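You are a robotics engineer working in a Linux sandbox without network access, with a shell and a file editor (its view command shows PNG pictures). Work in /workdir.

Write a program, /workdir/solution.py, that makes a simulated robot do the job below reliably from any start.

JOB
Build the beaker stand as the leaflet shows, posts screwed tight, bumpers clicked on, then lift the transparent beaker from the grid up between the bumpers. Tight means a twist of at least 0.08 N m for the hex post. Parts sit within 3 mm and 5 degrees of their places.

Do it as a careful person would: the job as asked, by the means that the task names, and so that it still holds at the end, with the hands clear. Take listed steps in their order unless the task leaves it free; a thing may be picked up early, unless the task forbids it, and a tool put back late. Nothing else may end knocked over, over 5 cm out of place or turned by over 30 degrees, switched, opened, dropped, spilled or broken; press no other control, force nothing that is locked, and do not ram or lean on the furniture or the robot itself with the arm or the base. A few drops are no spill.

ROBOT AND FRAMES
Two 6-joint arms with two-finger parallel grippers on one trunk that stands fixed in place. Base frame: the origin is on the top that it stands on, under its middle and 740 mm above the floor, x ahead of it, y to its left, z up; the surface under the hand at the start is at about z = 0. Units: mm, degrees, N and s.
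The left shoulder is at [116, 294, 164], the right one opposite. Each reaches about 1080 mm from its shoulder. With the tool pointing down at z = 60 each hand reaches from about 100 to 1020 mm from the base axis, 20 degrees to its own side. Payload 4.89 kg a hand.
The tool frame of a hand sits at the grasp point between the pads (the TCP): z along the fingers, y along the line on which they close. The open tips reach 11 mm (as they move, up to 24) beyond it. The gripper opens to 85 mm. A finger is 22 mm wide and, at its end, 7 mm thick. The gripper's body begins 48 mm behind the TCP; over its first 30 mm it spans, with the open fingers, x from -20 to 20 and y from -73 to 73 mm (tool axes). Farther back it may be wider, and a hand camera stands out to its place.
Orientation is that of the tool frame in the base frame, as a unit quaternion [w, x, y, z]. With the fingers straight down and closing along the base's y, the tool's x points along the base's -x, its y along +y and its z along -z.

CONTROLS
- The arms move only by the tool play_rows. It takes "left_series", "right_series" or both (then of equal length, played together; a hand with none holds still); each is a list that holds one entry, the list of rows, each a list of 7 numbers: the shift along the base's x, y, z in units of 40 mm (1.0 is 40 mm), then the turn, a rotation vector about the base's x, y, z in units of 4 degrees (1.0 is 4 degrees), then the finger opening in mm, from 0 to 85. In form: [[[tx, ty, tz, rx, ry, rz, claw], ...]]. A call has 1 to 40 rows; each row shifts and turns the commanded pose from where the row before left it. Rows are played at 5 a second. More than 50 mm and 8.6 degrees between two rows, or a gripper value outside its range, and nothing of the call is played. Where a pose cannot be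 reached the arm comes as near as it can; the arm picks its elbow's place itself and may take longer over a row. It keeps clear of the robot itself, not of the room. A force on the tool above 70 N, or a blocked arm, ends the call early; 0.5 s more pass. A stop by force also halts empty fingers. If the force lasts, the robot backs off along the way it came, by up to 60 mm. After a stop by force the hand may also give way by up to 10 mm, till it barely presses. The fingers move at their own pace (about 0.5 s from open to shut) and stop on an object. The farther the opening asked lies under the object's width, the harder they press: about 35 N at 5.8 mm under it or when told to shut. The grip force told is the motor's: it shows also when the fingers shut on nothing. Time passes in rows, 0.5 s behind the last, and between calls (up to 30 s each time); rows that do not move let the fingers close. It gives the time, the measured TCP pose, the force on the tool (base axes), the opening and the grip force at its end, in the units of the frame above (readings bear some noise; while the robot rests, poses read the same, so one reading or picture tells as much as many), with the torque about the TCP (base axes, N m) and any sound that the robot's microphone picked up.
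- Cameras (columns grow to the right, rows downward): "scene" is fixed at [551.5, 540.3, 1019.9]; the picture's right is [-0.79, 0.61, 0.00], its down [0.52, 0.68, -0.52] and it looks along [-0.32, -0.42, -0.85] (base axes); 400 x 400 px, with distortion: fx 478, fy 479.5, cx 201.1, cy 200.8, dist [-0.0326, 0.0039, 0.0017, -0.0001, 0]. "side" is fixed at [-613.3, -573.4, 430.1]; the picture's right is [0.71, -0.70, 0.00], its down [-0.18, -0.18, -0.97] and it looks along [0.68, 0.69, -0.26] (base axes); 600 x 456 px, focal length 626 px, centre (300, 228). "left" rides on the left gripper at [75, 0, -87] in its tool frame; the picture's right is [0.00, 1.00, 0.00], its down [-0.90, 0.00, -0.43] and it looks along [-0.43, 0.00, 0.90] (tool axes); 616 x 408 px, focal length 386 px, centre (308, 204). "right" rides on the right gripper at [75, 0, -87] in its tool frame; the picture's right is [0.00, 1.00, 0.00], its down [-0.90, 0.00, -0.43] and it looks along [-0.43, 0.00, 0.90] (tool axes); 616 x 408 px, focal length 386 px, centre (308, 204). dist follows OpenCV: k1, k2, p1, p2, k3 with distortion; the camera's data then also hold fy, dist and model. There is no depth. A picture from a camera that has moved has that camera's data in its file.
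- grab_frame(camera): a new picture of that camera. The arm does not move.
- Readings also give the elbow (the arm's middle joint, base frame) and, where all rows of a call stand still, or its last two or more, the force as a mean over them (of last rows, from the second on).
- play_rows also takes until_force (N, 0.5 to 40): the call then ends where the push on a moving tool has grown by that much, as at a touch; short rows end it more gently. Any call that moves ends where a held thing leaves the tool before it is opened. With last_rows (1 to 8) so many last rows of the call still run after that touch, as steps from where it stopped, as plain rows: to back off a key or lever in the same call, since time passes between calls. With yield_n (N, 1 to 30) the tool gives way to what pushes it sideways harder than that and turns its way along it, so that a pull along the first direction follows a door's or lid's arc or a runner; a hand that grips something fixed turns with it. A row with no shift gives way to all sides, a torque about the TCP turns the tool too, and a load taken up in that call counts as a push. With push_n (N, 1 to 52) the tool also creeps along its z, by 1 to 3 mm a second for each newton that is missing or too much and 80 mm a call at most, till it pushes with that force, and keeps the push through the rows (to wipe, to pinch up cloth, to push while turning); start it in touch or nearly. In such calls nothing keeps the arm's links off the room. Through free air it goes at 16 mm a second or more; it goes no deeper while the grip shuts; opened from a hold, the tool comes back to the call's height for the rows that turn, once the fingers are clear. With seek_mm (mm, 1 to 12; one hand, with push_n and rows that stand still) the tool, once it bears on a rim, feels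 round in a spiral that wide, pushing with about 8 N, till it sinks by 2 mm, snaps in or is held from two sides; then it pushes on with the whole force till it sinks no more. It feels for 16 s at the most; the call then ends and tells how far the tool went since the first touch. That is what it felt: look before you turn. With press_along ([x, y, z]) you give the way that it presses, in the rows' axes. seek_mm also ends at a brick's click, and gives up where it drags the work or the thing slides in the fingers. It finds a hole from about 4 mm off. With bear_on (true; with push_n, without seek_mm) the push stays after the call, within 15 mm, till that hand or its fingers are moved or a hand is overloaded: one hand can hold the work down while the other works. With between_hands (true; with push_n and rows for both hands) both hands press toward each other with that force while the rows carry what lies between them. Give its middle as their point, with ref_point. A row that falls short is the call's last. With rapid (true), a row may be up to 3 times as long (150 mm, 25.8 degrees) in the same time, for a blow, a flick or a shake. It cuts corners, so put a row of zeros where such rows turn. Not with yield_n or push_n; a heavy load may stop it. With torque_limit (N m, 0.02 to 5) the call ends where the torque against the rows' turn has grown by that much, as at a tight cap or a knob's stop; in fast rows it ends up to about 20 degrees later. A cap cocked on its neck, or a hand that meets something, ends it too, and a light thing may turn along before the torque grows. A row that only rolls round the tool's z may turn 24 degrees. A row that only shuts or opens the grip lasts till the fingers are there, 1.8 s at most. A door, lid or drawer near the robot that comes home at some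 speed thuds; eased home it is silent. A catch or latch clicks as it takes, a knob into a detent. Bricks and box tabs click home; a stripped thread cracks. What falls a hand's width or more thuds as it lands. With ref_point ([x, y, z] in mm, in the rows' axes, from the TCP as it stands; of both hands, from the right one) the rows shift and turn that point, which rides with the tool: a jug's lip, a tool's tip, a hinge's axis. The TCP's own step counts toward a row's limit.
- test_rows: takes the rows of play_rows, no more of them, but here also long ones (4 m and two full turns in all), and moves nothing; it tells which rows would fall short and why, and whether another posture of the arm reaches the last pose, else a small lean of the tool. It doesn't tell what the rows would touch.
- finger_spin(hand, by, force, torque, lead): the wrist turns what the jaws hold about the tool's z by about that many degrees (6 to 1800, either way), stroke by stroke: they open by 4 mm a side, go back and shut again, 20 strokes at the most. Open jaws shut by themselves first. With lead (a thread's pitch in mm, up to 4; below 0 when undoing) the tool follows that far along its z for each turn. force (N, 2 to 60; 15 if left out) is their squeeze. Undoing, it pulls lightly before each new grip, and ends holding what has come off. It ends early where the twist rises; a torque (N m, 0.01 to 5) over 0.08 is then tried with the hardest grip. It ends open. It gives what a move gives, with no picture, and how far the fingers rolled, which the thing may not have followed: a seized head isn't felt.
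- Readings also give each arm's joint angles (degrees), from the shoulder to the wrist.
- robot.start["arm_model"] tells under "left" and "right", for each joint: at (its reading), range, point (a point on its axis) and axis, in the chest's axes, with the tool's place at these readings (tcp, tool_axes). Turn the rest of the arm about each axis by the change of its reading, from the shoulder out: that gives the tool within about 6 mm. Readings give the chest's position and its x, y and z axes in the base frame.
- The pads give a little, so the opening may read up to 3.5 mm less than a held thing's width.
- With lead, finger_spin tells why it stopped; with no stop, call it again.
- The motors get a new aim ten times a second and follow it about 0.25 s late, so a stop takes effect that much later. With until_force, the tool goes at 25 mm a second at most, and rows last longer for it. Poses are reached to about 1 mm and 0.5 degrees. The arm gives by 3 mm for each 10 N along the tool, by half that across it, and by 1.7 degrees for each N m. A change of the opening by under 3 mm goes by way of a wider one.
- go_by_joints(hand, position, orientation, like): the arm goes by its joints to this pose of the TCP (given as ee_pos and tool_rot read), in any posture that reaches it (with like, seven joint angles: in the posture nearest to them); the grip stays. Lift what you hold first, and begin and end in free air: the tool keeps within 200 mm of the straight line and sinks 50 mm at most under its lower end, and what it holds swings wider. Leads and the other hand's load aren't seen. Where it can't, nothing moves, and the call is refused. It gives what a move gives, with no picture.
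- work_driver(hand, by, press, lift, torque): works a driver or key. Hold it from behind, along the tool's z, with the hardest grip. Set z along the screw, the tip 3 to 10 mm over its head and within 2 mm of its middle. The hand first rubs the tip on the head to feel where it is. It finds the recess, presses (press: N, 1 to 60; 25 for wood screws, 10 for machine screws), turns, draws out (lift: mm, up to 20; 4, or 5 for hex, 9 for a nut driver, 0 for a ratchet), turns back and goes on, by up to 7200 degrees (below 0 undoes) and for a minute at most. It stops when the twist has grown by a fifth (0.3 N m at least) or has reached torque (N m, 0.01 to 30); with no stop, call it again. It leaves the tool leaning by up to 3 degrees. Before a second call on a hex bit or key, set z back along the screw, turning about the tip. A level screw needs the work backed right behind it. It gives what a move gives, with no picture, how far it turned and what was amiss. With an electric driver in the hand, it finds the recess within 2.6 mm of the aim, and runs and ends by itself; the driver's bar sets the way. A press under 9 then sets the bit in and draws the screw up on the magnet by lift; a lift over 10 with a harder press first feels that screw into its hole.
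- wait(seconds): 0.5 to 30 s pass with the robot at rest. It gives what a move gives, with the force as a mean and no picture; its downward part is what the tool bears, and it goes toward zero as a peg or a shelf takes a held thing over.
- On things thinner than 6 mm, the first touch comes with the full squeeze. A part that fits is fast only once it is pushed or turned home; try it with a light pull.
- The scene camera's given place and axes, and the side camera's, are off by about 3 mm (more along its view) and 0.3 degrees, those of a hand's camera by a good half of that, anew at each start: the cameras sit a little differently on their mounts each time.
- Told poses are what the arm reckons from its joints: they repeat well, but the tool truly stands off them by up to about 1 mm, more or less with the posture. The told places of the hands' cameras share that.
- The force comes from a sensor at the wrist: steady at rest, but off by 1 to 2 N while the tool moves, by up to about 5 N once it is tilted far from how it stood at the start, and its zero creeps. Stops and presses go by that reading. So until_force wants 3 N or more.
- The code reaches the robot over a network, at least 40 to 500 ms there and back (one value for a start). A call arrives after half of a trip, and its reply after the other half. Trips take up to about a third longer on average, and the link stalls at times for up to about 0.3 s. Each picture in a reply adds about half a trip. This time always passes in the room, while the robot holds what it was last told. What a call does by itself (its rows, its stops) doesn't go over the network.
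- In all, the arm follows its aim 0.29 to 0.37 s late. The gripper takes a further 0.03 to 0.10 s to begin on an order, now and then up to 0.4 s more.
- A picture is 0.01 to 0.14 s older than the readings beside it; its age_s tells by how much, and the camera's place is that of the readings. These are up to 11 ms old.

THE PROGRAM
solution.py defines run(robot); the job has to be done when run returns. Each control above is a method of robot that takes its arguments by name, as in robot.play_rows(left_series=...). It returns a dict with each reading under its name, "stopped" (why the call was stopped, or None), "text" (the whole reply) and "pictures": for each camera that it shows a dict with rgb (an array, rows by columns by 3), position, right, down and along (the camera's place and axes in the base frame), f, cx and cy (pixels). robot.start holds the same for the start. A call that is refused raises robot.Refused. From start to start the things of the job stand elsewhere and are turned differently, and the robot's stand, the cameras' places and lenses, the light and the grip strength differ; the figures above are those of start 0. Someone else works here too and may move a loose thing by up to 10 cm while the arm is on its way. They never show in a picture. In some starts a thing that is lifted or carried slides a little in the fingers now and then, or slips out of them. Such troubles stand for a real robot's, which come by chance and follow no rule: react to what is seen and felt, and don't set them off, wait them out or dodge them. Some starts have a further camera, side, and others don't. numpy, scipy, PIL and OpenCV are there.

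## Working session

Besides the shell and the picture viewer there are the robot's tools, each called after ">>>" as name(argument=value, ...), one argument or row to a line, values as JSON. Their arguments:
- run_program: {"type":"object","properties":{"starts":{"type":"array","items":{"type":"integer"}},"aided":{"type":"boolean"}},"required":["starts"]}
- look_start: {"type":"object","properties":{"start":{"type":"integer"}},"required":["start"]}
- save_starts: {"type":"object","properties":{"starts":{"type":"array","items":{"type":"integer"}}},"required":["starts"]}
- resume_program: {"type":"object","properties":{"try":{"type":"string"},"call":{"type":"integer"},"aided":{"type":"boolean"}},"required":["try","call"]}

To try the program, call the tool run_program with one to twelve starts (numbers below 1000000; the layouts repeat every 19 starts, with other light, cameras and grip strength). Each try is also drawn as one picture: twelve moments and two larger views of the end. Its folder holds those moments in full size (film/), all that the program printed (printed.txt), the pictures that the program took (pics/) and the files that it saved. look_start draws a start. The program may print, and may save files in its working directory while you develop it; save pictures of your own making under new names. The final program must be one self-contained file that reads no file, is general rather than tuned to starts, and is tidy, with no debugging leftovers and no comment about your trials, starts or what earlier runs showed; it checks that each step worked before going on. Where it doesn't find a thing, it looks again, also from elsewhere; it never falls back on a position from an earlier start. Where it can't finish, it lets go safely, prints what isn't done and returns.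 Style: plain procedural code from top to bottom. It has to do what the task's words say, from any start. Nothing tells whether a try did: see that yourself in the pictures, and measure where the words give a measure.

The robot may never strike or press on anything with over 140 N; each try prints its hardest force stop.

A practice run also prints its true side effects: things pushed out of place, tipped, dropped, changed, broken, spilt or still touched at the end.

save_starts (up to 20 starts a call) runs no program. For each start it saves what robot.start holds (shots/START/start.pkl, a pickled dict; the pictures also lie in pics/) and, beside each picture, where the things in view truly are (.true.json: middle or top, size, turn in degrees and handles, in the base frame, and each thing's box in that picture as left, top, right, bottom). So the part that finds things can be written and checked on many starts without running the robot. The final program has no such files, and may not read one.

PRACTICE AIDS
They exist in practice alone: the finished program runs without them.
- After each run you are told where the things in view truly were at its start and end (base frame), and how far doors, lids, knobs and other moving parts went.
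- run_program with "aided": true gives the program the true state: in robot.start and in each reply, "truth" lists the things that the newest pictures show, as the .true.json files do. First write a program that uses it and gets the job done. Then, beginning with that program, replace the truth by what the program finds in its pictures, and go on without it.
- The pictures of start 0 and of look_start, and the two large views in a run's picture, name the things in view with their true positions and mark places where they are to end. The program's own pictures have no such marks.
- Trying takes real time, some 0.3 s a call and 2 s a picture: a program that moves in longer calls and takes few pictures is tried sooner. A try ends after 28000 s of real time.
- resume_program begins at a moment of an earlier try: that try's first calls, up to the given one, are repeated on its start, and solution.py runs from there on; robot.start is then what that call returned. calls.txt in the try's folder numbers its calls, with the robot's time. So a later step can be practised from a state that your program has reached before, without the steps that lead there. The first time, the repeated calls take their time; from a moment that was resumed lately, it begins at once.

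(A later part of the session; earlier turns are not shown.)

```bash
cd /workdir && cat src/a_base.py src/b_motion.py src/h_room.py
```

```text
"""Builds the beaker stand of the leaflet and lifts the beaker onto it.

Lengths are in mm and angles in degrees. A frame or pose is a pair (origin, rotation matrix).
A part is a dict with its kind, its frame and the score of the sighting. The frame of a post,
spacer, bumper or beaker sits under the middle of its foot; that of a deck on its top face.
"""
import cv2
import numpy as np
from scipy.optimize import least_squares
from scipy.spatial import cKDTree
from scipy.spatial.transform import Rotation
from scipy.stats import siegelslopes

HANDS = ("left", "right")
OTHER = {"left": "right", "right": "left"}
SIDE = {"left": 1, "right": -1}
UP = np.array([0.0, 0.0, 1.0])
DOWN = np.diag([-1.0, 1.0, -1.0])
CAMERA_AT = np.array([75.0, 0.0, -87.0])
CAMERA_LEAN = 25.5
OPEN = 85.0
SLIDE = 35.0        # the room left under a carried part, in case it slides in the fingers

PITCH = 12.7
PLATE_TOP = 12.7
PLATE_NODES = np.array([(i, j) for i in range(-6, 7) for j in range(-15, 7)])
DECK_NODES = np.array([(i, j) for i in range(-5, 6) for j in range(-5, 6)
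                       if (abs(i), abs(j)) != (4, 4)])
CORNERS = 4 * PITCH * np.array([(1, -1), (1, 1), (-1, -1), (-1, 1)])
PINS = 41.9 * np.array([(1, 0), (0, 1), (0, -1), (-1, 0)])
MIDDLE = np.zeros((1, 2))

# The leaflet's steps in their order: where the parts go on the stand and how high above the base
# plate, the turns they may have there, and the height of the stud, pin or rim they pass on the way.
STEPS = {
    "hex post": dict(places=CORNERS, height=0.0, turns=range(30, 390, 60), peg=12.0),
    "plain deck": dict(places=MIDDLE, height=63.0, turns=(0, 180), peg=16.0),
    "spacer": dict(places=CORNERS, height=63.0, turns=range(0, 360, 15), peg=13.0),
    "pinned deck": dict(places=MIDDLE, height=126.0, turns=(0, 180), peg=9.0),
    "bumper": dict(places=PINS, height=127.8, turns=range(0, 360, 15), peg=11.5),
    "beaker": dict(places=MIDDLE, height=126.0, turns=(45,), peg=23.0),
}
SMALL = ("hex post", "spacer", "bumper")
DECKS = ("plain deck", "pinned deck")

readings = {}                                       # the robot's latest readings
mount = {hand: np.zeros(6) for hand in HANDS}       # each hand camera's mounting error
stand = {}                                          # the stand's frame, as each hand reckons it
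nudge = {hand: np.zeros(3) for hand in HANDS}       # where each hand feels the stand, less that
table = dict(surveys=0)                             # its bare spots and the fixed things on it
loose, fitted = [], []                              # the parts lying about and those built in
doubts = []                                         # the sightings that have led to nothing
tried = []                                          # the tool's poses at the holds tried so far
mishaps = []                                        # where a hand has lost or met something
jaws = {hand: OPEN for hand in HANDS}               # the opening last asked of each hand
held = {}                                           # the part in each hand, in the tool's frame


class Trouble(Exception):
    """A step that did not work out."""


# ---------------------------------------------------------------- geometry

def unit(v):
    v = np.asarray(v, float)
    return v / np.maximum(np.linalg.norm(v, axis=-1, keepdims=True), 1e-9)


def turn(vector):
    return Rotation.from_rotvec(np.array(vector, float), degrees=True).as_matrix()


def turn_vector(matrix):
    return Rotation.from_matrix(matrix).as_rotvec(degrees=True)


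def yawed(angle):
    return turn([0, 0, angle])


def heading(v):
    return np.degrees(np.arctan2(v[1], v[0]))


def wrapped(angle, period=360):
    return (angle + period / 2) % period - period / 2


def tilt(axis):
    return np.degrees(np.arccos(np.clip(axis[2], -1, 1)))


def aligning(first, second):
    """The least rotation that takes the first direction to the second."""
    return Rotation.align_vectors([second], [first])[0].as_matrix()


def swing(axis):
    """The rotation vector that takes the vertical to this axis."""
    return unit(np.cross(UP, axis)) * tilt(axis)


def lean_and_yaw(rot):
    lean = swing(-rot[:, 2])
    return lean, heading((turn(-lean) @ rot @ DOWN)[:, 0])


def at_height(point, z):
    return np.array([point[0], point[1], z], float)


def apart(first, second):
    """The level distance between two points."""
    return np.hypot(first[0] - second[0], first[1] - second[1])


def lifted(xy, z=0.0):
    xy = np.asarray(xy, float)
    return np.concatenate([xy, np.full(xy.shape[:-1] + (1,), z)], axis=-1)


def mesh(*ranges):
    return np.stack(np.meshgrid(*ranges, indexing="ij"), axis=-1)


def grid(*ranges):
    return mesh(*ranges).reshape(-1, len(ranges))


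def placed(frame, points):
    """Points given in a frame, in the base frame."""
    return frame[0] + np.asarray(points, float) @ frame[1].T


def within(frame, points):
    return (np.asarray(points, float) - frame[0]) @ frame[1]


def joined(outer, inner):
    """A frame that is given in the outer frame, in the base frame."""
    return placed(outer, inner[0]), outer[1] @ inner[1]


def inverse(frame):
    return -frame[0] @ frame[1], frame[1].T


def raised(pose, by):
    return pose[0] + by * UP, pose[1]


def backed(pose, by):
    return pose[0] - by * pose[1][:, 2], pose[1]


# ------------------------------------------------------------------ motion

def noted(reply):
    readings.update(reply)
    return reply


def tool(hand):
    w, x, y, z = readings[hand + "_tool_rot"]
    return np.array(readings[hand + "_ee_pos"], float), Rotation.from_quat([x, y, z, w]).as_matrix()


def arm_normal(hand, position, rot):
    """The level direction to the left of the plane in which the arm bends at this pose."""
    wrist = position - 242 * rot[:, 2] - readings["arm_model"][hand]["point"][0]
    offset = np.degrees(np.arcsin(min(1, 127 / np.hypot(wrist[0], wrist[1]))))
    return yawed(heading(wrist) + SIDE[hand] * offset)[:, 1]


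def wrist_roll(hand, position, rot):
    """About what the last joint reads at this pose."""
    across = arm_normal(hand, position, rot) @ rot
    return SIDE[hand] * np.degrees(np.arctan2(-across[0], across[1]))


def poses_between(hand, start, end, step, degrees):
    """Poses along a straight line, turning the way that the wrist's range allows."""
    (lean0, yaw0), (lean1, yaw1) = lean_and_yaw(start[1]), lean_and_yaw(end[1])
    shift = end[0] - start[0]
    roll = SIDE[hand] * (wrist_roll(hand, *end) - wrist_roll(hand, *start))
    spin = roll + wrapped(yaw1 - yaw0 - roll)
    angle = np.hypot(spin, np.linalg.norm(lean1 - lean0))
    count = max(1, int(np.ceil(max(np.linalg.norm(shift) / step, angle / degrees))))
    return [(start[0] + shift * s, turn(lean0 + (lean1 - lean0) * s) @ yawed(yaw0 + spin * s) @ DOWN)
            for s in np.linspace(0, 1, count + 1)]


def still(hand, count):
    return [[0.0] * 6 + [float(jaws[hand])]] * count


def rows_through(hand, poses, step, degrees):
    """The rows that take the tool through these poses, with a halt at each."""
    rows = []
    for start, end in zip([tool(hand)] + poses, poses):
        way = poses_between(hand, start, end, step, degrees)
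        rows += [[*((b[0] - a[0]) / 40).tolist(), *(turn_vector(b[1] @ a[1].T) / 4).tolist(), float(jaws[hand])]
                 for a, b in zip(way, way[1:])] + still(hand, 1)
    return rows


def check_grip(hand):
    """Makes sure that the held part has neither fallen nor slid so far that it hangs by its stud."""
    part, opening = held[hand], readings[hand + "_opening"]
    if opening > 0.6 * part["width"]:
        return
    if opening < 4:
        del held[hand]
        mishaps.append(tool(hand)[0])
        raise Trouble(f"the {part['kind']} slipped out of the fingers")
    origin, rot = part["frame"]
    if part["kind"] in SMALL and not part["fallen"]:
        origin = origin + rot[:, 2] * ((tip_reach(opening) - origin[2]) / rot[2, 2] - KINDS[part["kind"]]["body"])
    part.update(frame=(origin, rot), width=opening)
    raise Trouble(f"the {part['kind']} has slid to the finger tips")


def play(robot, hand, rows, **options):
    for first in range(0, len(rows), 40):
        reply = noted(robot.play_rows(**{hand + "_series": [rows[first:first + 40]]}, **options))
        if hand in held:
            check_grip(hand)
        if reply["stopped"]:
            break
    return reply


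def set_jaws(robot, hand, opening):
    """Opens or shuts the fingers and returns the opening that they come to."""
    jaws[hand] = opening
    return play(robot, hand, still(hand, 3))[hand + "_opening"]


def move(robot, hand, poses, step=40.0, degrees=8.0, **options):
    """Takes the tool through the poses, and makes up for what the arm had given under a push."""
    reply = play(robot, hand, rows_through(hand, poses, step, degrees), **options)
    if not reply["stopped"] and 2 < np.linalg.norm(tool(hand)[0] - poses[-1][0]) < 10:
        reply = play(robot, hand, rows_through(hand, poses[-1:], 3, degrees), until_force=8)
    if np.linalg.norm(tool(hand)[0] - poses[-1][0]) > 4:
        mishaps.append(tool(hand)[0])
        raise Trouble(f"the {hand} hand stopped short: {reply['stopped'] or 'it is held back'}")


def in_reach(robot, hand, poses, step=200):
    """Whether the arm can follow the way through the poses, tested in steps of at least this length."""
    rows = rows_through(hand, poses, step, step / 5)
    if len(rows) > 40:
        return in_reach(robot, hand, poses, 1.3 * step)
    return "every row is in reach" in robot.test_rows(**{hand + "_series": [rows]})["text"]


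def camera_pose(target, distance, yaw, lean=0.0):
    """The tool pose whose camera looks at the target, leaning forward by that much."""
    rot = yawed(yaw) @ turn([0, CAMERA_LEAN - lean, 0]) @ DOWN
    along = rot @ turn([0, -CAMERA_LEAN, 0]) @ UP
    return np.asarray(target, float) - distance * along - rot @ CAMERA_AT, rot


# ------------------------------------------------------- room for the hands

def drum(radius, low, high, step=5.0):
    """Points on the side and the top of an upright cylinder."""
    def ring(r):
        angles = np.linspace(0, 2 * np.pi, int(2 * np.pi * r / step) + 1, endpoint=False)
        return r * np.column_stack([np.cos(angles), np.sin(angles)])

    side = [lifted(ring(radius), z) for z in np.linspace(low, high, int((high - low) / step) + 2)]
    return np.vstack(side + [lifted(ring(r), high) for r in np.arange(0, radius - 1, step)])


def block(*spans, step=6.0):
    return grid(*(np.linspace(low, high, int(np.ceil((high - low) / step)) + 1) for low, high in spans))


# Level faces are drawn this much too low, since finger tips may come closer to them.
FLOOR_GRACE = 3.0
DECK_BULK = np.vstack([block((-70, 70), (-70, 70), (-FLOOR_GRACE, -FLOOR_GRACE))]
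                      + [block((x, x), (-TAB_HALF, TAB_HALF), (0, TAB_HIGH)) for x in (-68.5, 68.5)])
BULK = {
    "hex post": np.vstack([drum(10.5, 0, 60), drum(4, 60, 76)]),
    "spacer": np.vstack([drum(9, 0, 60), drum(4, 60, 69)]),
    "bumper": drum(8.2, 0, 21),
    "plain deck": DECK_BULK,
    "pinned deck": np.vstack([DECK_BULK] + [drum(3, 0, 13) + pin for pin in lifted(PINS)]),
    "beaker": np.vstack([drum(40, 0, 82), drum(10, 0, 48) + HANDLE_FOOT]),
}
RISER = np.array([0.0, -162.5, 0.0])
PLATE_BULK = np.vstack([block((-83, 83), (-197, 83), (-FLOOR_GRACE, -FLOOR_GRACE)),
                        block((-33, 33), (-33, 33), (0, 18)) + RISER]
                       + [drum(3, 0, 12) + corner for corner in lifted(CORNERS)])
ARM_BASE, SHOULDER_HEIGHT = np.array([60.0, 420.0]), 164.0
ROBOT_BULK = np.vstack([drum(52, 0, 100, 8), drum(28, 100, 500, 12)]
                       + [drum(82, 0, 240, 12) + lifted(ARM_BASE * (1, side)) for side in (-1, 1)])


def bulk(part):
    return placed(part["frame"], BULK[part["kind"]])


def obstacles(but=None):
    """Points on all that is known to stand on the table, and where the beaker is due until it is seen."""
    plate = [placed(frame, PLATE_BULK) for frame in stand.values()][:1]
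    if plate and "fixed" not in table:
        plate.append(placed(stand["left"], drum(76, 0, 100) + RISER))
    parts = fitted + [part for kind in STEPS for part in likely(kind)]
    return np.vstack([ROBOT_BULK, table.get("fixed", ROBOT_BULK[:1])] + plate
                     + [bulk(part) for part in parts if part is not but])


def without_peg(points, foot):
    """The points, less those of the stud or pin that a part with its foot here fits onto."""
    return points[np.linalg.norm(points[:, :2] - foot[:2], axis=1) > 7]


def outside(*excesses):
    """The distance to a box or cylinder, from how far a point exceeds each of its bounds."""
    return np.sqrt(sum(np.maximum(each, 0) ** 2 for each in excesses)) + np.minimum(np.max(excesses, axis=0), 0)


def hand_gap(hand, pose, opening, points):
    """How near the fingers, the gripper with its housing and camera, the wrist and the shoulder come
    to the points; 0 if they touch the table, or if the arm cannot fold or stretch that far."""
    depths, halves, _, outers = np.array(finger_sections(opening)[::-1]).T
    wrist = pose[0] - 242 * pose[1][:, 2]
    across = SIDE[hand] * arm_normal(hand, *pose)
    bend = wrist - 100 * SIDE[hand] * unit(np.cross(pose[1][:, 2], across))
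    shoulder, forearm = lifted(ARM_BASE * (1, SIDE[hand]), SHOULDER_HEIGHT), bend + 127 * across
    balls = [(placed(pose, (84, 0, -97)), 26), (placed(pose, (52, 0, -114)), 20),
             (wrist, 58), (bend, 58), (forearm, 62), (shoulder - 165 * across, 80)]
    lowest = min(placed(pose, grid((-11, 11), (-outers[-1], outers[-1]), depths[-1:]))[:, 2].min(),
                 *(middle[2] - radius - 10 for middle, radius in balls))
    ahead = (forearm - shoulder) @ np.cross(SIDE[hand] * across, UP)
    if lowest < 0 or ahead < 35 or not 153 < np.linalg.norm(forearm - shoulder) < 808:
        return 0.0
    points = points[points[:, 2] > lowest - 30]
    x, y, z = within(pose, points[np.linalg.norm(points - pose[0], axis=1) < 190]).T
    fingers = outside(np.abs(x) - np.interp(z, depths, halves), np.abs(y) - np.interp(z, depths, outers),
                      np.maximum(z - depths[-1], depths[0] - z))
    palm = outside(np.abs(x) - 20, np.abs(y) - 44, np.abs(z + 90) - 12)
    housing = outside(np.abs(x + 41) - 14, np.abs(y) - 19, np.abs(z + 100) - 19)
    gaps = [fingers, palm, housing, outside(np.hypot(x, y) - 41, z + 99)]
    points = points[np.hypot(*(np.abs(points[:, :2]) - ARM_BASE).T) > 85]     # the arms mind their bases
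    gaps += [np.linalg.norm(points[points[:, 2] > middle[2] - radius - 30] - middle, axis=1) - radius
             for middle, radius in balls]
    return np.concatenate(gaps).min(initial=30)


def shoulder_gap(hand, pose, load):
    """How near these points of a load come to the shoulder end of the hand's own upper arm."""
    housing = lifted(ARM_BASE * (1, SIDE[hand]), SHOULDER_HEIGHT) - 140 * SIDE[hand] * arm_normal(hand, *pose)
    return np.linalg.norm(load - housing, axis=1).min() - 82


def way_gap(hand, poses, opening, points, tree):
    """How near the hand and its load come to the points, to the arm and to the height of loose parts."""
    gap = 30.0
    for start, end in zip(poses, poses[1:]):
        for pose in poses_between(hand, start, end, 25, 12):
            gap = min(gap, hand_gap(hand, pose, opening, points))
            lowest = placed(pose, 25 * UP)[2]
            if hand in held:
                load = placed(joined(pose, held[hand]["frame"]), BULK[held[hand]["kind"]][::3])
                gap = min(gap, tree.query(np.vstack([load, load - 22 * UP]), distance_upper_bound=30)[0].min())
                gap, lowest = min(gap, shoulder_gap(hand, pose, load)), min(lowest, load[:, 2].min())
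            if apart(start[0], end[0]) > 20:
                gap = min(gap, lowest - 80)
    return gap


def route(robot, hand, end, opening):
    """The lowest way up, across and down to the pose that is in reach and keeps clear of
    everything, else the roomiest; None if there is none."""
    start, points = tool(hand), obstacles()
    tree, top, narrow = cKDTree(points), max(start[0][2], end[0][2]), []
    for z in [*np.arange(top, max(top + 1, 430), 25), *np.arange(start[0][2], top, 25)[::-1]]:
        first, last = (at_height(start[0], z), start[1]), (at_height(end[0], z), end[1])
        middle = np.array([400.0, SIDE[hand] * 80, z])
        for via in ([], [(last[0], first[1])], [(first[0], last[1])], [(middle, first[1]), (middle, last[1])]):
            way = [first, *via, last]
            if all(abs(wrist_roll(hand, *pose)) < 170 for pose in via):
                gap = way_gap(hand, way, max(opening, readings[hand + "_opening"]), points, tree)
                if gap >= 18 and in_reach(robot, hand, way + [end], 40):
                    return way + [end]
                if 5 < gap < 18:
                    narrow.append((gap - z / 100, way + [end]))
    narrow.sort(key=lambda option: -option[0])
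    return next((way for _, way in narrow[:8] if in_reach(robot, hand, way, 40)), None)


def travel(robot, hand, end, opening=0.0):
    """Takes the hand to the pose and tells whether there was a way. With a load it feels its way down."""
    way = route(robot, hand, end, opening)
    if way is None:
        return False
    jaws[hand] = opening
    if hand in held:
        move(robot, hand, way[:-1], *((40, 8) if held[hand]["kind"] in SMALL else (15, 4)))
        move(robot, hand, [end], step=5, until_force=8)
    else:
        move(robot, hand, way)
    return True


def park(robot, hand):
    pose = np.array([560.0, SIDE[hand] * 480, 380.0]), DOWN
    if np.linalg.norm(tool(hand)[0] - pose[0]) > 10 and not travel(robot, hand, pose, jaws[hand]):
        raise Trouble(f"the {hand} hand finds no way aside")


def roomy_holds(hand, holds, points, enough=12):
    """Those of the holds that the hand can come down to and rise from, the roomiest and cheapest first.
    A hold is a dict with the tool's pose, the width between the pads, their opening and a cost."""
    rated = []
    points = points[np.linalg.norm(points - holds[0]["pose"][0], axis=1) < 560]
    for hold in sorted(holds, key=lambda hold: hold["cost"]):
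        if sum(worth > 14 - hold["cost"] for worth, _ in rated) >= enough:
            break
        roll = abs(wrist_roll(hand, *hold["pose"]))
        gap = 14.0 if roll < 165 else 0.0
        for by, opening in ((0, hold["width"]), *((by, hold["opening"]) for by in (0, 25, 50, 80))):
            if gap > 3:
                gap = min(gap, hand_gap(hand, raised(hold["pose"], by), opening, points))
        if gap > 3:
            rated.append((gap - hold["cost"] - roll / 100, hold))
    return [hold for _, hold in sorted(rated, key=lambda each: -each[0])]


def best_hold(robot, hand, holds, points):
    """The best of the roomy holds that is in reach; None if there is none."""
    failed = [np.full(6, np.inf)]
    for enough in (12, len(holds)):
        for hold in roomy_holds(hand, holds, points, enough):
            pose = hold["pose"]
            posture = np.concatenate([backed(pose, 242)[0], 25 * pose[1][:, 0]])
            if len(failed) < 40 and np.linalg.norm(failed - posture, axis=1).min() > 20:
                above = max(90, tool(hand)[0][2] - pose[0][2])
                if any(in_reach(robot, hand, [raised(pose, by), pose]) for by in (above, 90)):
                    return hold
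                failed.append(posture)
    return None
```

```bash
cd /workdir && cat src/i_look.py; cat dev/hook.py; cat dev.sh build.sh
```

```text
# ------------------------------------------------------------ taking stock

# The score that a sighting must have to be noted at all.
LEAST = {"hex post": 0.2, "spacer": 0.22, "bumper": 0.27, "plain deck": 0.24, "pinned deck": 0.24, "beaker": 0.17}
MOST_SURVEYS = 12


def missing(kind):
    return len(STEPS[kind]["places"]) - sum(part["kind"] == kind for part in fitted)


def forget(parts, part):
    parts[:] = [other for other in parts if other is not part]


def centre_of(part):
    return middle_of(part) if part["kind"] in SMALL else placed(part["frame"], 60 * UP * (part["kind"] == "beaker"))


def times_doubted(part):
    return sum(other["kind"] == part["kind"] and apart(centre_of(other), centre_of(part)) < 20 for other in doubts)


def likely(kind):
    """The best sightings of loose parts of this kind: as many as are missing, and all very good ones."""
    parts = sorted((part for part in loose if part["kind"] == kind),
                   key=lambda part: 0.05 * min(times_doubted(part), 2) - part["score"])
    return [part for k, part in enumerate(parts)
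            if k < missing(kind) or (missing(kind) and part["score"] > LEAST[kind] + 0.13)]


def view_from(robot, hand, pose):
    """The picture from this pose, as a list of one; empty if the hand cannot get there."""
    reached = in_reach(robot, hand, [pose]) and travel(robot, hand, pose, OPEN)
    return [look(robot, hand)] if reached else []


def find_stand(robot):
    """Finds the base plate and sets each hand's camera and reckoning by it."""
    for x, y in ((380, -40), (320, 40), (320, -140), (400, 60), (400, -140), (380, 180), (380, -260)):
        views = view_from(robot, "left", camera_pose([x, y, 0], 420, 0))
        frame = plate_in(views[0], (x - 50, y)) if views else None
        if frame is not None:
            break
    else:
        raise Trouble("the base plate is nowhere to be seen")
    for hand in HANDS:
        park(robot, OTHER[hand])
        views = []
        for yaw, lean in ((0, 0), (80, 0), (-80, 0), (-80, 25), (0, 25), (80, 25)):
            views += view_from(robot, hand, camera_pose(placed(frame, [0, -10, 0]), 265, yaw, lean))
        calibrate(hand, views, frame)
        frame = stand[hand]


def map_table(views):
    """Notes where the table is bare, where parts may lie, the wall behind, and a bank where something
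    large stands beyond the stand: leaning back if it is pale like the leaflet, else upright like a bin."""
    cells = lifted(mesh(np.arange(-140, 800, 8.0), np.arange(-760, 760, 8.0)))
    green, pale = (np.array([sample(view["colours"][name], project(view, cells)) for view in views])
                   for name in ("table", "steel"))
    seen = (green[..., 1] > 0.9).sum(axis=0)
    bare = green[..., 0].sum(axis=0) > 0.6 * np.maximum(seen, 1)
    wide = cv2.morphologyEx(bare.astype(np.uint8), cv2.MORPH_OPEN, np.ones((5, 5), np.uint8)) > 0
    low, high = cells[wide].min(axis=0), cells[wide].max(axis=0)
    inside = (cells[..., 0] <= high[0]) & (cells[..., 1] >= low[1]) & (cells[..., 1] <= high[1])
    covered = inside & (seen > 0) & (green[..., 0].max(axis=0) < 0.5) & (cells[..., 0] > stand["left"][0][0] + 115)
    for deck in loose:
        covered &= np.abs(within(deck["frame"], cells)[..., :2]).max(axis=-1) > 85
    covered = cv2.morphologyEx(covered.astype(np.uint8), cv2.MORPH_OPEN, np.ones((5, 5), np.uint8))
    count, labels = cv2.connectedComponents(covered)
    points = [block((high[0] + 30, high[0] + 30), (-700, 700), (0, 600), step=20)]
    for label in range(1, count):
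        own = labels == label
        columns = np.flatnonzero(own.any(axis=0))
        if pale[..., 0].sum(axis=0)[own].sum() > 0.5 * seen[own].sum() and len(columns) > 20:
            front = cells[own.argmax(axis=0)[columns], columns]     # straight, but for what lies against it
            slope, offset = siegelslopes(front[:, 0], front[:, 1])
            depth = cells[..., 0] - slope * cells[..., 1] - offset + 5
            covered[own & (depth < 0)] = 0
            points.append((cells + np.minimum(1.6 * depth, 270)[..., None] * UP)[own & (depth >= 0)])
        else:
            points += [cells[own & (np.cumsum(own, axis=0) < 15)] + z * UP for z in range(10, 140, 20)]
    inside &= (np.linalg.norm(np.abs(cells[..., :2]) - ARM_BASE, axis=-1) > 150) & (np.linalg.norm(cells, axis=-1) > 60)
    table.update(bare=cells[bare & inside], taken=cells[~(bare & inside)], fixed=np.vstack(points),
                 open=cKDTree(cells[inside & (np.cumsum(covered, axis=0) == 0)][:, :2]))


def on_table(points):
    return table["open"].query(points[..., :2])[0] < 8 if "open" in table else points[..., 0] > 0


def sightings(views, middle, reach, kind):
    """What in the views looks like a part of this kind within reach of the middle."""
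    if kind in DECKS:
        heights = [18.0] + [PLATE_TOP + 63 * k for k in (1, 2) if apart(middle, stand["left"][0]) < reach + 70]
        return find_decks(views, middle, reach + 100, heights)
    spots = grid(*(np.arange(at - reach, at + reach, 2.5) for at in middle[:2]))
    spots = spots[(np.linalg.norm(spots - middle[:2], axis=1) < reach + 15) & on_table(spots)]
    spots = spots[np.any([shown(view, lifted(spots, 20)) for view in views], axis=0)]
    if not len(spots):
        return []
    decks = [part["frame"][0] for part in loose + fitted if part["kind"] in DECKS]
    floors = [0.0, 6.0, PLATE_TOP] + [deck[2] for deck in decks if apart(deck, middle) < reach + 70]
    if kind == "beaker":
        return find_beaker(views, spots, floors + [31.0])
    studs = [goal_at("left", kind, place)[0] for place in free_places(kind)]
    return find_parts(views, kind, spots, floors, [stud for stud in studs if apart(stud, middle) < reach],
                      10 if reach > 300 else 5)


def take_stock(views, middle, reach, kinds=tuple(STEPS)):
    """Replaces what is known of the loose parts within reach of the middle by what the views show."""
    def is_outdated(part):
        rivals = [other for other in found if other["kind"] == part["kind"]]
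        if part["kind"] == "beaker":        # glass shows badly from some sides
            return any(other["score"] > min(part["score"], LEAST["beaker"] + 0.07) for other in rivals)
        if part["kind"] in DECKS and any(apart(centre_of(other), centre_of(part)) < 60 for other in rivals):
            return True
        return (part["kind"] in kinds and apart(centre_of(part), middle) < reach
                and sum(shown(view, centre_of(part)) for view in views) >= 2)

    def is_built_in(part):
        built = [ROBOT_BULK] + [bulk(other) for other in fitted if other["kind"] in SMALL]
        if part["kind"] in DECKS:
            return any(other["kind"] in DECKS and np.linalg.norm(other["frame"][0] - part["frame"][0]) < 8
                       for other in fitted)
        return part["kind"] in SMALL and np.median(cKDTree(np.vstack(built)).query(axis_points(part))[0]) < 11.5

    def is_afloat(part):
        high = part["kind"] not in DECKS and bulk(part)[:, 2].min() > 45
        return high and apart(centre_of(part), stand["left"][0]) > 110

    wanted = [kind for kind in kinds if missing(kind)]
    if all(kind in wanted for kind in DECKS):
        wanted.remove(DECKS[0])
    found = [part for kind in wanted for part in sightings(views, middle, reach, kind)
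             if part["score"] > LEAST[part["kind"]] and missing(part["kind"]) and not is_built_in(part)
             and apart(centre_of(part), middle) < reach and on_table(centre_of(part)) and not is_afloat(part)]
    parts = found + [part for part in loose if missing(part["kind"]) and not is_outdated(part)]
    loose[:] = [part for part in parts if part["kind"] not in SMALL] + distinct(
        [part for part in parts if part["kind"] in SMALL])


def survey(robot):
    """Looks over the whole table; each further time from other places and at another angle."""
    yaw, lean, shift = ((0, 0, 0), (30, 10, 30), (-30, 10, -30))[table["surveys"] % 3]
    table["surveys"] += 1
    views, middle = [], stand["left"][0]
    for hand, lanes in (("right", (-170, -340)), ("left", (360, 170, -20))):
        park(robot, OTHER[hand])
        for k, y in enumerate(lanes):
            for x in np.linspace(170, middle[0] + 125, 3)[::(-1) ** k]:
                views += view_from(robot, hand, camera_pose([x + shift, middle[1] + y + shift, 0], 400, yaw, lean))
    take_stock(views, middle, 620, DECKS)
    if "fixed" not in table:
        map_table(views)
    take_stock(views, middle, 620, SMALL + ("beaker",))


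def views_around(robot, hand, target, distance, first_yaw=0):
    """Three pictures of the target from sides as different as the room around it allows."""
    park(robot, OTHER[hand])
    points, options = obstacles(), []
    beakers = [part for part in likely("beaker") if apart(centre_of(part), target) > 40]
    screens = cKDTree(np.vstack([ROBOT_BULK] + [bulk(part) for part in fitted + beakers]))
    for yaw in range(0, 360, 15):
        for further in range(0, 160, 40):
            pose = camera_pose(target, distance + further, yaw, CAMERA_LEAN)
            if abs(wrist_roll(hand, *pose)) < 165 and hand_gap(hand, pose, OPEN, points) > 20:
                sight = np.linspace(target, placed(pose, CAMERA_AT), 60)[8:]
                worth = (1 - further / 300) * (1.0 if screens.query(sight)[0].min() > 9 else 0.1)
                options.append((worth, yaw, pose))
                break
    chosen = []
    while options and len(chosen) < 3:
        worth = [each * min([110 - abs(wrapped(yaw - first_yaw)) / 20]
                            + [abs(wrapped(yaw - other)) for other, _ in chosen]) for each, yaw, _ in options]
        _, yaw, pose = options.pop(int(np.argmax(worth)))
        if in_reach(robot, hand, [pose]):
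            chosen.append((yaw, pose))
    poses = sorted((pose for _, pose in chosen), key=lambda pose: wrist_roll(hand, *pose))
    views = [look(robot, hand) for pose in poses[::-1 if wrist_roll(hand, *tool(hand)) > 0 else 1]
             if travel(robot, hand, pose, OPEN)]
    if len(views) < 2:
        raise Trouble(f"the {hand} hand finds no place to look from")
    return views


def matcher(views, kind, close=False):
    """The function that scores poses of such a part in the views; from close by, a beaker by its handle."""
    if kind in SMALL:
        return lambda origins, rots, layer: outline_match(views, kind, origins, rots, layer)
    match = deck_match if kind in DECKS else handle_match if close else beaker_match
    return lambda origins, rots, layer: match(views, origins, rots, layer)


def resighted(match, part, spread, pivot=(0, 0, 0)):
    """The part where it scores best, after changes like the rows of the spread."""
    frame, _ = best_pose(lambda o, r: match(o, r, "soft"), part["frame"], spread, pivot, 6, 100)
    frame, score = best_pose(lambda o, r: match(o, r, "sharp"), frame, spread / 3, pivot, 8, 100)
    return dict(part, frame=frame, score=score)


# ======================= dev logging =======================
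import pickle, time, sys, traceback
np.set_printoptions(precision=1, suppress=True)
_LOG=[]; _CALLS=[0]; _STACK=[]; _DROP=[]; _RNG=[]; _FAILS=[0]
def _p(*a): print('[%d]'%_CALLS[0],*a,flush=True)
def _fmt(part):
    f=part['frame']; return '%s %s t%.0f y%.0f s%.2f'%(part['kind'],centre_of(part).round(1),tilt(f[1][:,2]),heading(f[1][:,0]),part.get('score',0))
class _R:
    def __init__(s,r): s.r=r; s.start=r.start; s.Refused=r.Refused
    def __getattr__(s,n):
        def f(**k):
            _CALLS[0]+=1
            if _CALLS[0]>globals().get('RESUME_AT',0)+globals().get('CAP',1400) or time.process_time()>700 or _FAILS[0]>7: raise RuntimeError('dev cap')
            if n=='play_rows' and _DROP:
                h='left' if 'left_series' in k else 'right'
                if h in held and 'lower' not in _STACK and 'put_aside' not in _STACK and any(any(r[:6]) for r in k[h+'_series'][0]):
                    rows=[list(r) for r in k[h+'_series'][0]]
                    if _DROP[0]<len(rows):
                        rows=rows[:_DROP[0]]+[r[:6]+[held[h]['width']+14] for r in (rows[_DROP[0]:]+[[0.0]*7]*3)[:3]]+[[0.0]*7]*4
                        _p('INJECTED DROP',held[h]['kind'],'row',_DROP[0]); _DROP.clear(); k={h+'_series':[rows[-40:]]} if len(rows)<=40 else k
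                    else: _DROP[0]-=len(rows)
            r=getattr(s.r,n)(**k)
            if n=='grab_frame':
                h=k['camera']; pic=dict(r['pictures'][h]); pic['rgb']=cv2.imencode('.jpg',np.asarray(pic['rgb']),[cv2.IMWRITE_JPEG_QUALITY,97,cv2.IMWRITE_JPEG_SAMPLING_FACTOR,cv2.IMWRITE_JPEG_SAMPLING_FACTOR_444])[1]
                _LOG.append(dict(call=_CALLS[0],hand=h,pic=pic,truth=r.get('truth'),stack=list(_STACK),S={a:b for a,b in readings.items() if a not in('pictures','truth','text')},held={a:dict(b) for a,b in held.items()},fitted=list(fitted),loose=list(loose)))
            elif n=='test_rows':
                if 'every row' not in r['text']: _p('  test:',r['text'].replace('\n',' | ')[:150])
            else:
                h='left' if 'left_series' in k or k.get('hand')=='left' else 'right'
                extra=[l[:70] for l in r['text'].split('\n') if l and not l.startswith(('clock','left_','right_','chest')) and 'joints allow' not in l and not l.startswith(('head pan','stops so far'))]
                if extra: _p('  ',_STACK[-1:],h[0],r[h+'_ee_pos'],'F',r[h+'_force'],'o',r[h+'_opening'],extra)
            return r
        return f
def _wrap(name,before=None,after=None):
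    g=globals()[name]
    def w(*a,**k):
        _STACK.append(name)
        try:
            if before: before(*a,**k)
            r=g(*a,**k)
            if after: after(r,*a,**k)
            return r
        finally: _STACK.pop()
    globals()[name]=w
def _held(hand):
    f=held[hand]['frame']; return '%s %s ax %s w%.1f'%(held[hand]['kind'],f[0],np.round(f[1][:,2],3).tolist(),held[hand]['width'])
def _tool(hand):
    p,R=tool(hand); l,y=lean_and_yaw(R); return '%s %s lean %s yaw %.0f'%(hand,p,l[:2],y)
def _state(*a,**k):
    _STATES[_CALLS[0]]=pickle.dumps(dict(mount=mount,stand=stand,table=table,loose=loose,fitted=fitted,held=held,jaws=jaws,nudge=nudge,doubts=doubts,mishaps=mishaps,arm=readings['arm_model']))
_STATES={}
_wrap('find_stand',None,lambda r,robot:_p('stand',[(h,stand[h][0],round(heading(stand[h][1][:,0]),2)) for h in HANDS]))
_wrap('survey',lambda robot,*a:_p('SURVEY',a))
_wrap('take_stock',None,lambda r,views,middle,reach,*k:_p('stock cpu%.0f'%time.process_time(),'; '.join(_fmt(p) for p in loose if apart(centre_of(p),middle)<reach)))
_wrap('fetch',lambda robot,part:(_state(),_p('FETCH t%.0f'%readings['clock'],_fmt(part))))
_wrap('resighted',None,lambda r,views,part,*a:_p('  resighted',_STACK[-2],_fmt(r),'moved',centre_of(r)-centre_of(part)))
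_wrap('take_hold',None,lambda r,robot,hand,*a:_p('  hold',_tool(hand),_held(hand)))
_wrap('seat',lambda robot,hand,place:_p('  seat',place),lambda r,robot,hand,place:_p('  seated',_tool(hand),'off',in_hand(hand)['frame'][0]-goal_at(hand,held[hand]['kind'],place)[0],r,'nudge',nudge[hand]))
for _n in ('views_around','grasp','park','hemmed_in','hand_over','put_aside','screw_tight','press_home','recover','lower','hover_over','verify','look_again'):
    if _n in globals(): _wrap(_n,(lambda n:lambda *a,**k:_p('  '+n))(_n) if _n in('hand_over','put_aside','press_home','recover','verify') else None)
_NAMES={'hex post':'hex post','spacer':'brass spacer','bumper':'guide bumper','plain deck':'plain deck','pinned deck':'pinned deck','beaker':'small transparent beaker'}
def _truth_held(r,robot,hand,*a):
    if held[hand]['kind']=='beaker': return
    T=_LOG[-1]['truth']
    if not T: return _p('  inhand slid',held[hand]['frame'][0]-_BEFORE[0])
    part=dict(held[hand],frame=joined(tool(hand),held[hand]['frame'])); c=centre_of(part)
    own=[t for t in T if t['name']==_NAMES[part['kind']]]
    if own:
        t=min(own,key=lambda t:np.linalg.norm(np.array(t['centre'])-c))
        _p('  inhand',_fmt(part),'slid',held[hand]['frame'][0]-_BEFORE[0],'truth-c',np.array(t['centre'])-c,'yaw',t['yaw'],'tilt',t['tilt'])
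_BEFORE=[0]
_wrap('check_hold',lambda robot,hand,*a:_BEFORE.__setitem__(0,held[hand]['frame'][0]),_truth_held)
def _arm_drop(r,robot,hand,part,*a):
    _DROP.clear(); kind=part['kind']; plan=globals().get('DROPS',{})
    if not _RNG: _RNG.append(np.random.default_rng(int(abs(stand['left'][0].sum())*1000)))
    studs=globals().get('STUDS',{})
    if studs.get(kind,[0,0])[1]>0 and not held[hand]['fallen'] and held[hand]['place'] is None and 'hand_over' not in _STACK and _RNG[0].random()<studs[kind][0]:
        studs[kind][1]-=1; o,R=held[hand]['frame']; up=60+tip_reach(8)+1.5-o[2]
        d=(-tool(hand)[1]@R[:,2])*-1*up/40/4
        _p('INJECTED STUD',kind,up)
        robot.play_rows(**{hand+'_series':[[[0,0,0,0,0,0,34.0]]*3+[[*d.tolist(),0,0,0,34.0]]*4+[[0,0,0,0,0,0,34.0]]*3+[[0.0]*7]*5]})
        noted(robot.play_rows(**{hand+'_series':[[[0.0]*7]]}))
        return
    if globals().get('FORCE_DROP'): return _DROP.append(FORCE_DROP.pop())
    if plan.get(kind,[0,0])[1]>0 and not held[hand]['fallen'] and _RNG[0].random()<plan[kind][0]:
        plan[kind][1]-=1; _DROP.append(int(_RNG[0].integers(10,45 if kind in DECKS else 27)))
_wrap('take_hold',None,_arm_drop)
_wrap('recover',lambda *a:_FAILS.__setitem__(0,_FAILS[0]+1))
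_wrap('fit',None,lambda *a:_FAILS.__setitem__(0,0))
_run=run
def run(robot):
    R=_R(robot)
    try:
        if 'RESUME' in globals():
            st=pickle.loads(RESUME); noted(robot.start); readings['arm_model']=st['arm']; _CALLS[0]=RESUME_AT
            for n in ('mount','stand','table','held','jaws','nudge'): globals()[n].update(st[n])
            loose[:]=st['loose']; fitted[:]=st['fitted']; doubts[:]=st['doubts']
            noted(R.wait(seconds=0.5))
            globals()['get_bearings']=lambda r:None
            bd=build; first=[1]
            def bd2(r,k):
                if missing(k) or not first: first.clear(); bd(r,k)
            globals()['build']=bd2
        _run(R)
    finally:
        pickle.dump(dict(log=_LOG,mount=mount,stand=stand,table=table,states=_STATES,arm=readings.get('arm_model')),open('log.pkl','wb'))
        import resource; print('cpu %.0f pictures %d calls %d rss %d'%(time.process_time(),len(_LOG),_CALLS[0],resource.getrusage(0).ru_maxrss/1024))
        print(' '*1700)
#!/bin/bash
# dev.sh [RUN CALL]: solution.py = sources + logging hook (+ saved state to resume from)
cd /workdir; ./build.sh; cat dev/core.py dev/hook.py > solution.py
if [ -n "$1" ]; then python3 - "$1" "$2" <<'P'
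import sys,pickle
D=pickle.load(open(f'/workdir/runs/{sys.argv[1]}/log.pkl','rb'))
import zlib,base64
open('/workdir/solution.py','a').write('\nimport zlib,base64\nRESUME=zlib.decompress(base64.b64decode(%r))\nRESUME_AT=%s\n'%(base64.b64encode(zlib.compress(D['states'][int(sys.argv[2])])),sys.argv[2]))
P
fi
python3 -c "import ast;ast.parse(open('/workdir/solution.py').read())" && python3 -c "import runpy;runpy.run_path('/workdir/solution.py')"
#!/bin/bash
cd /workdir; cat src/[a-y]_*.py > dev/core.py
```

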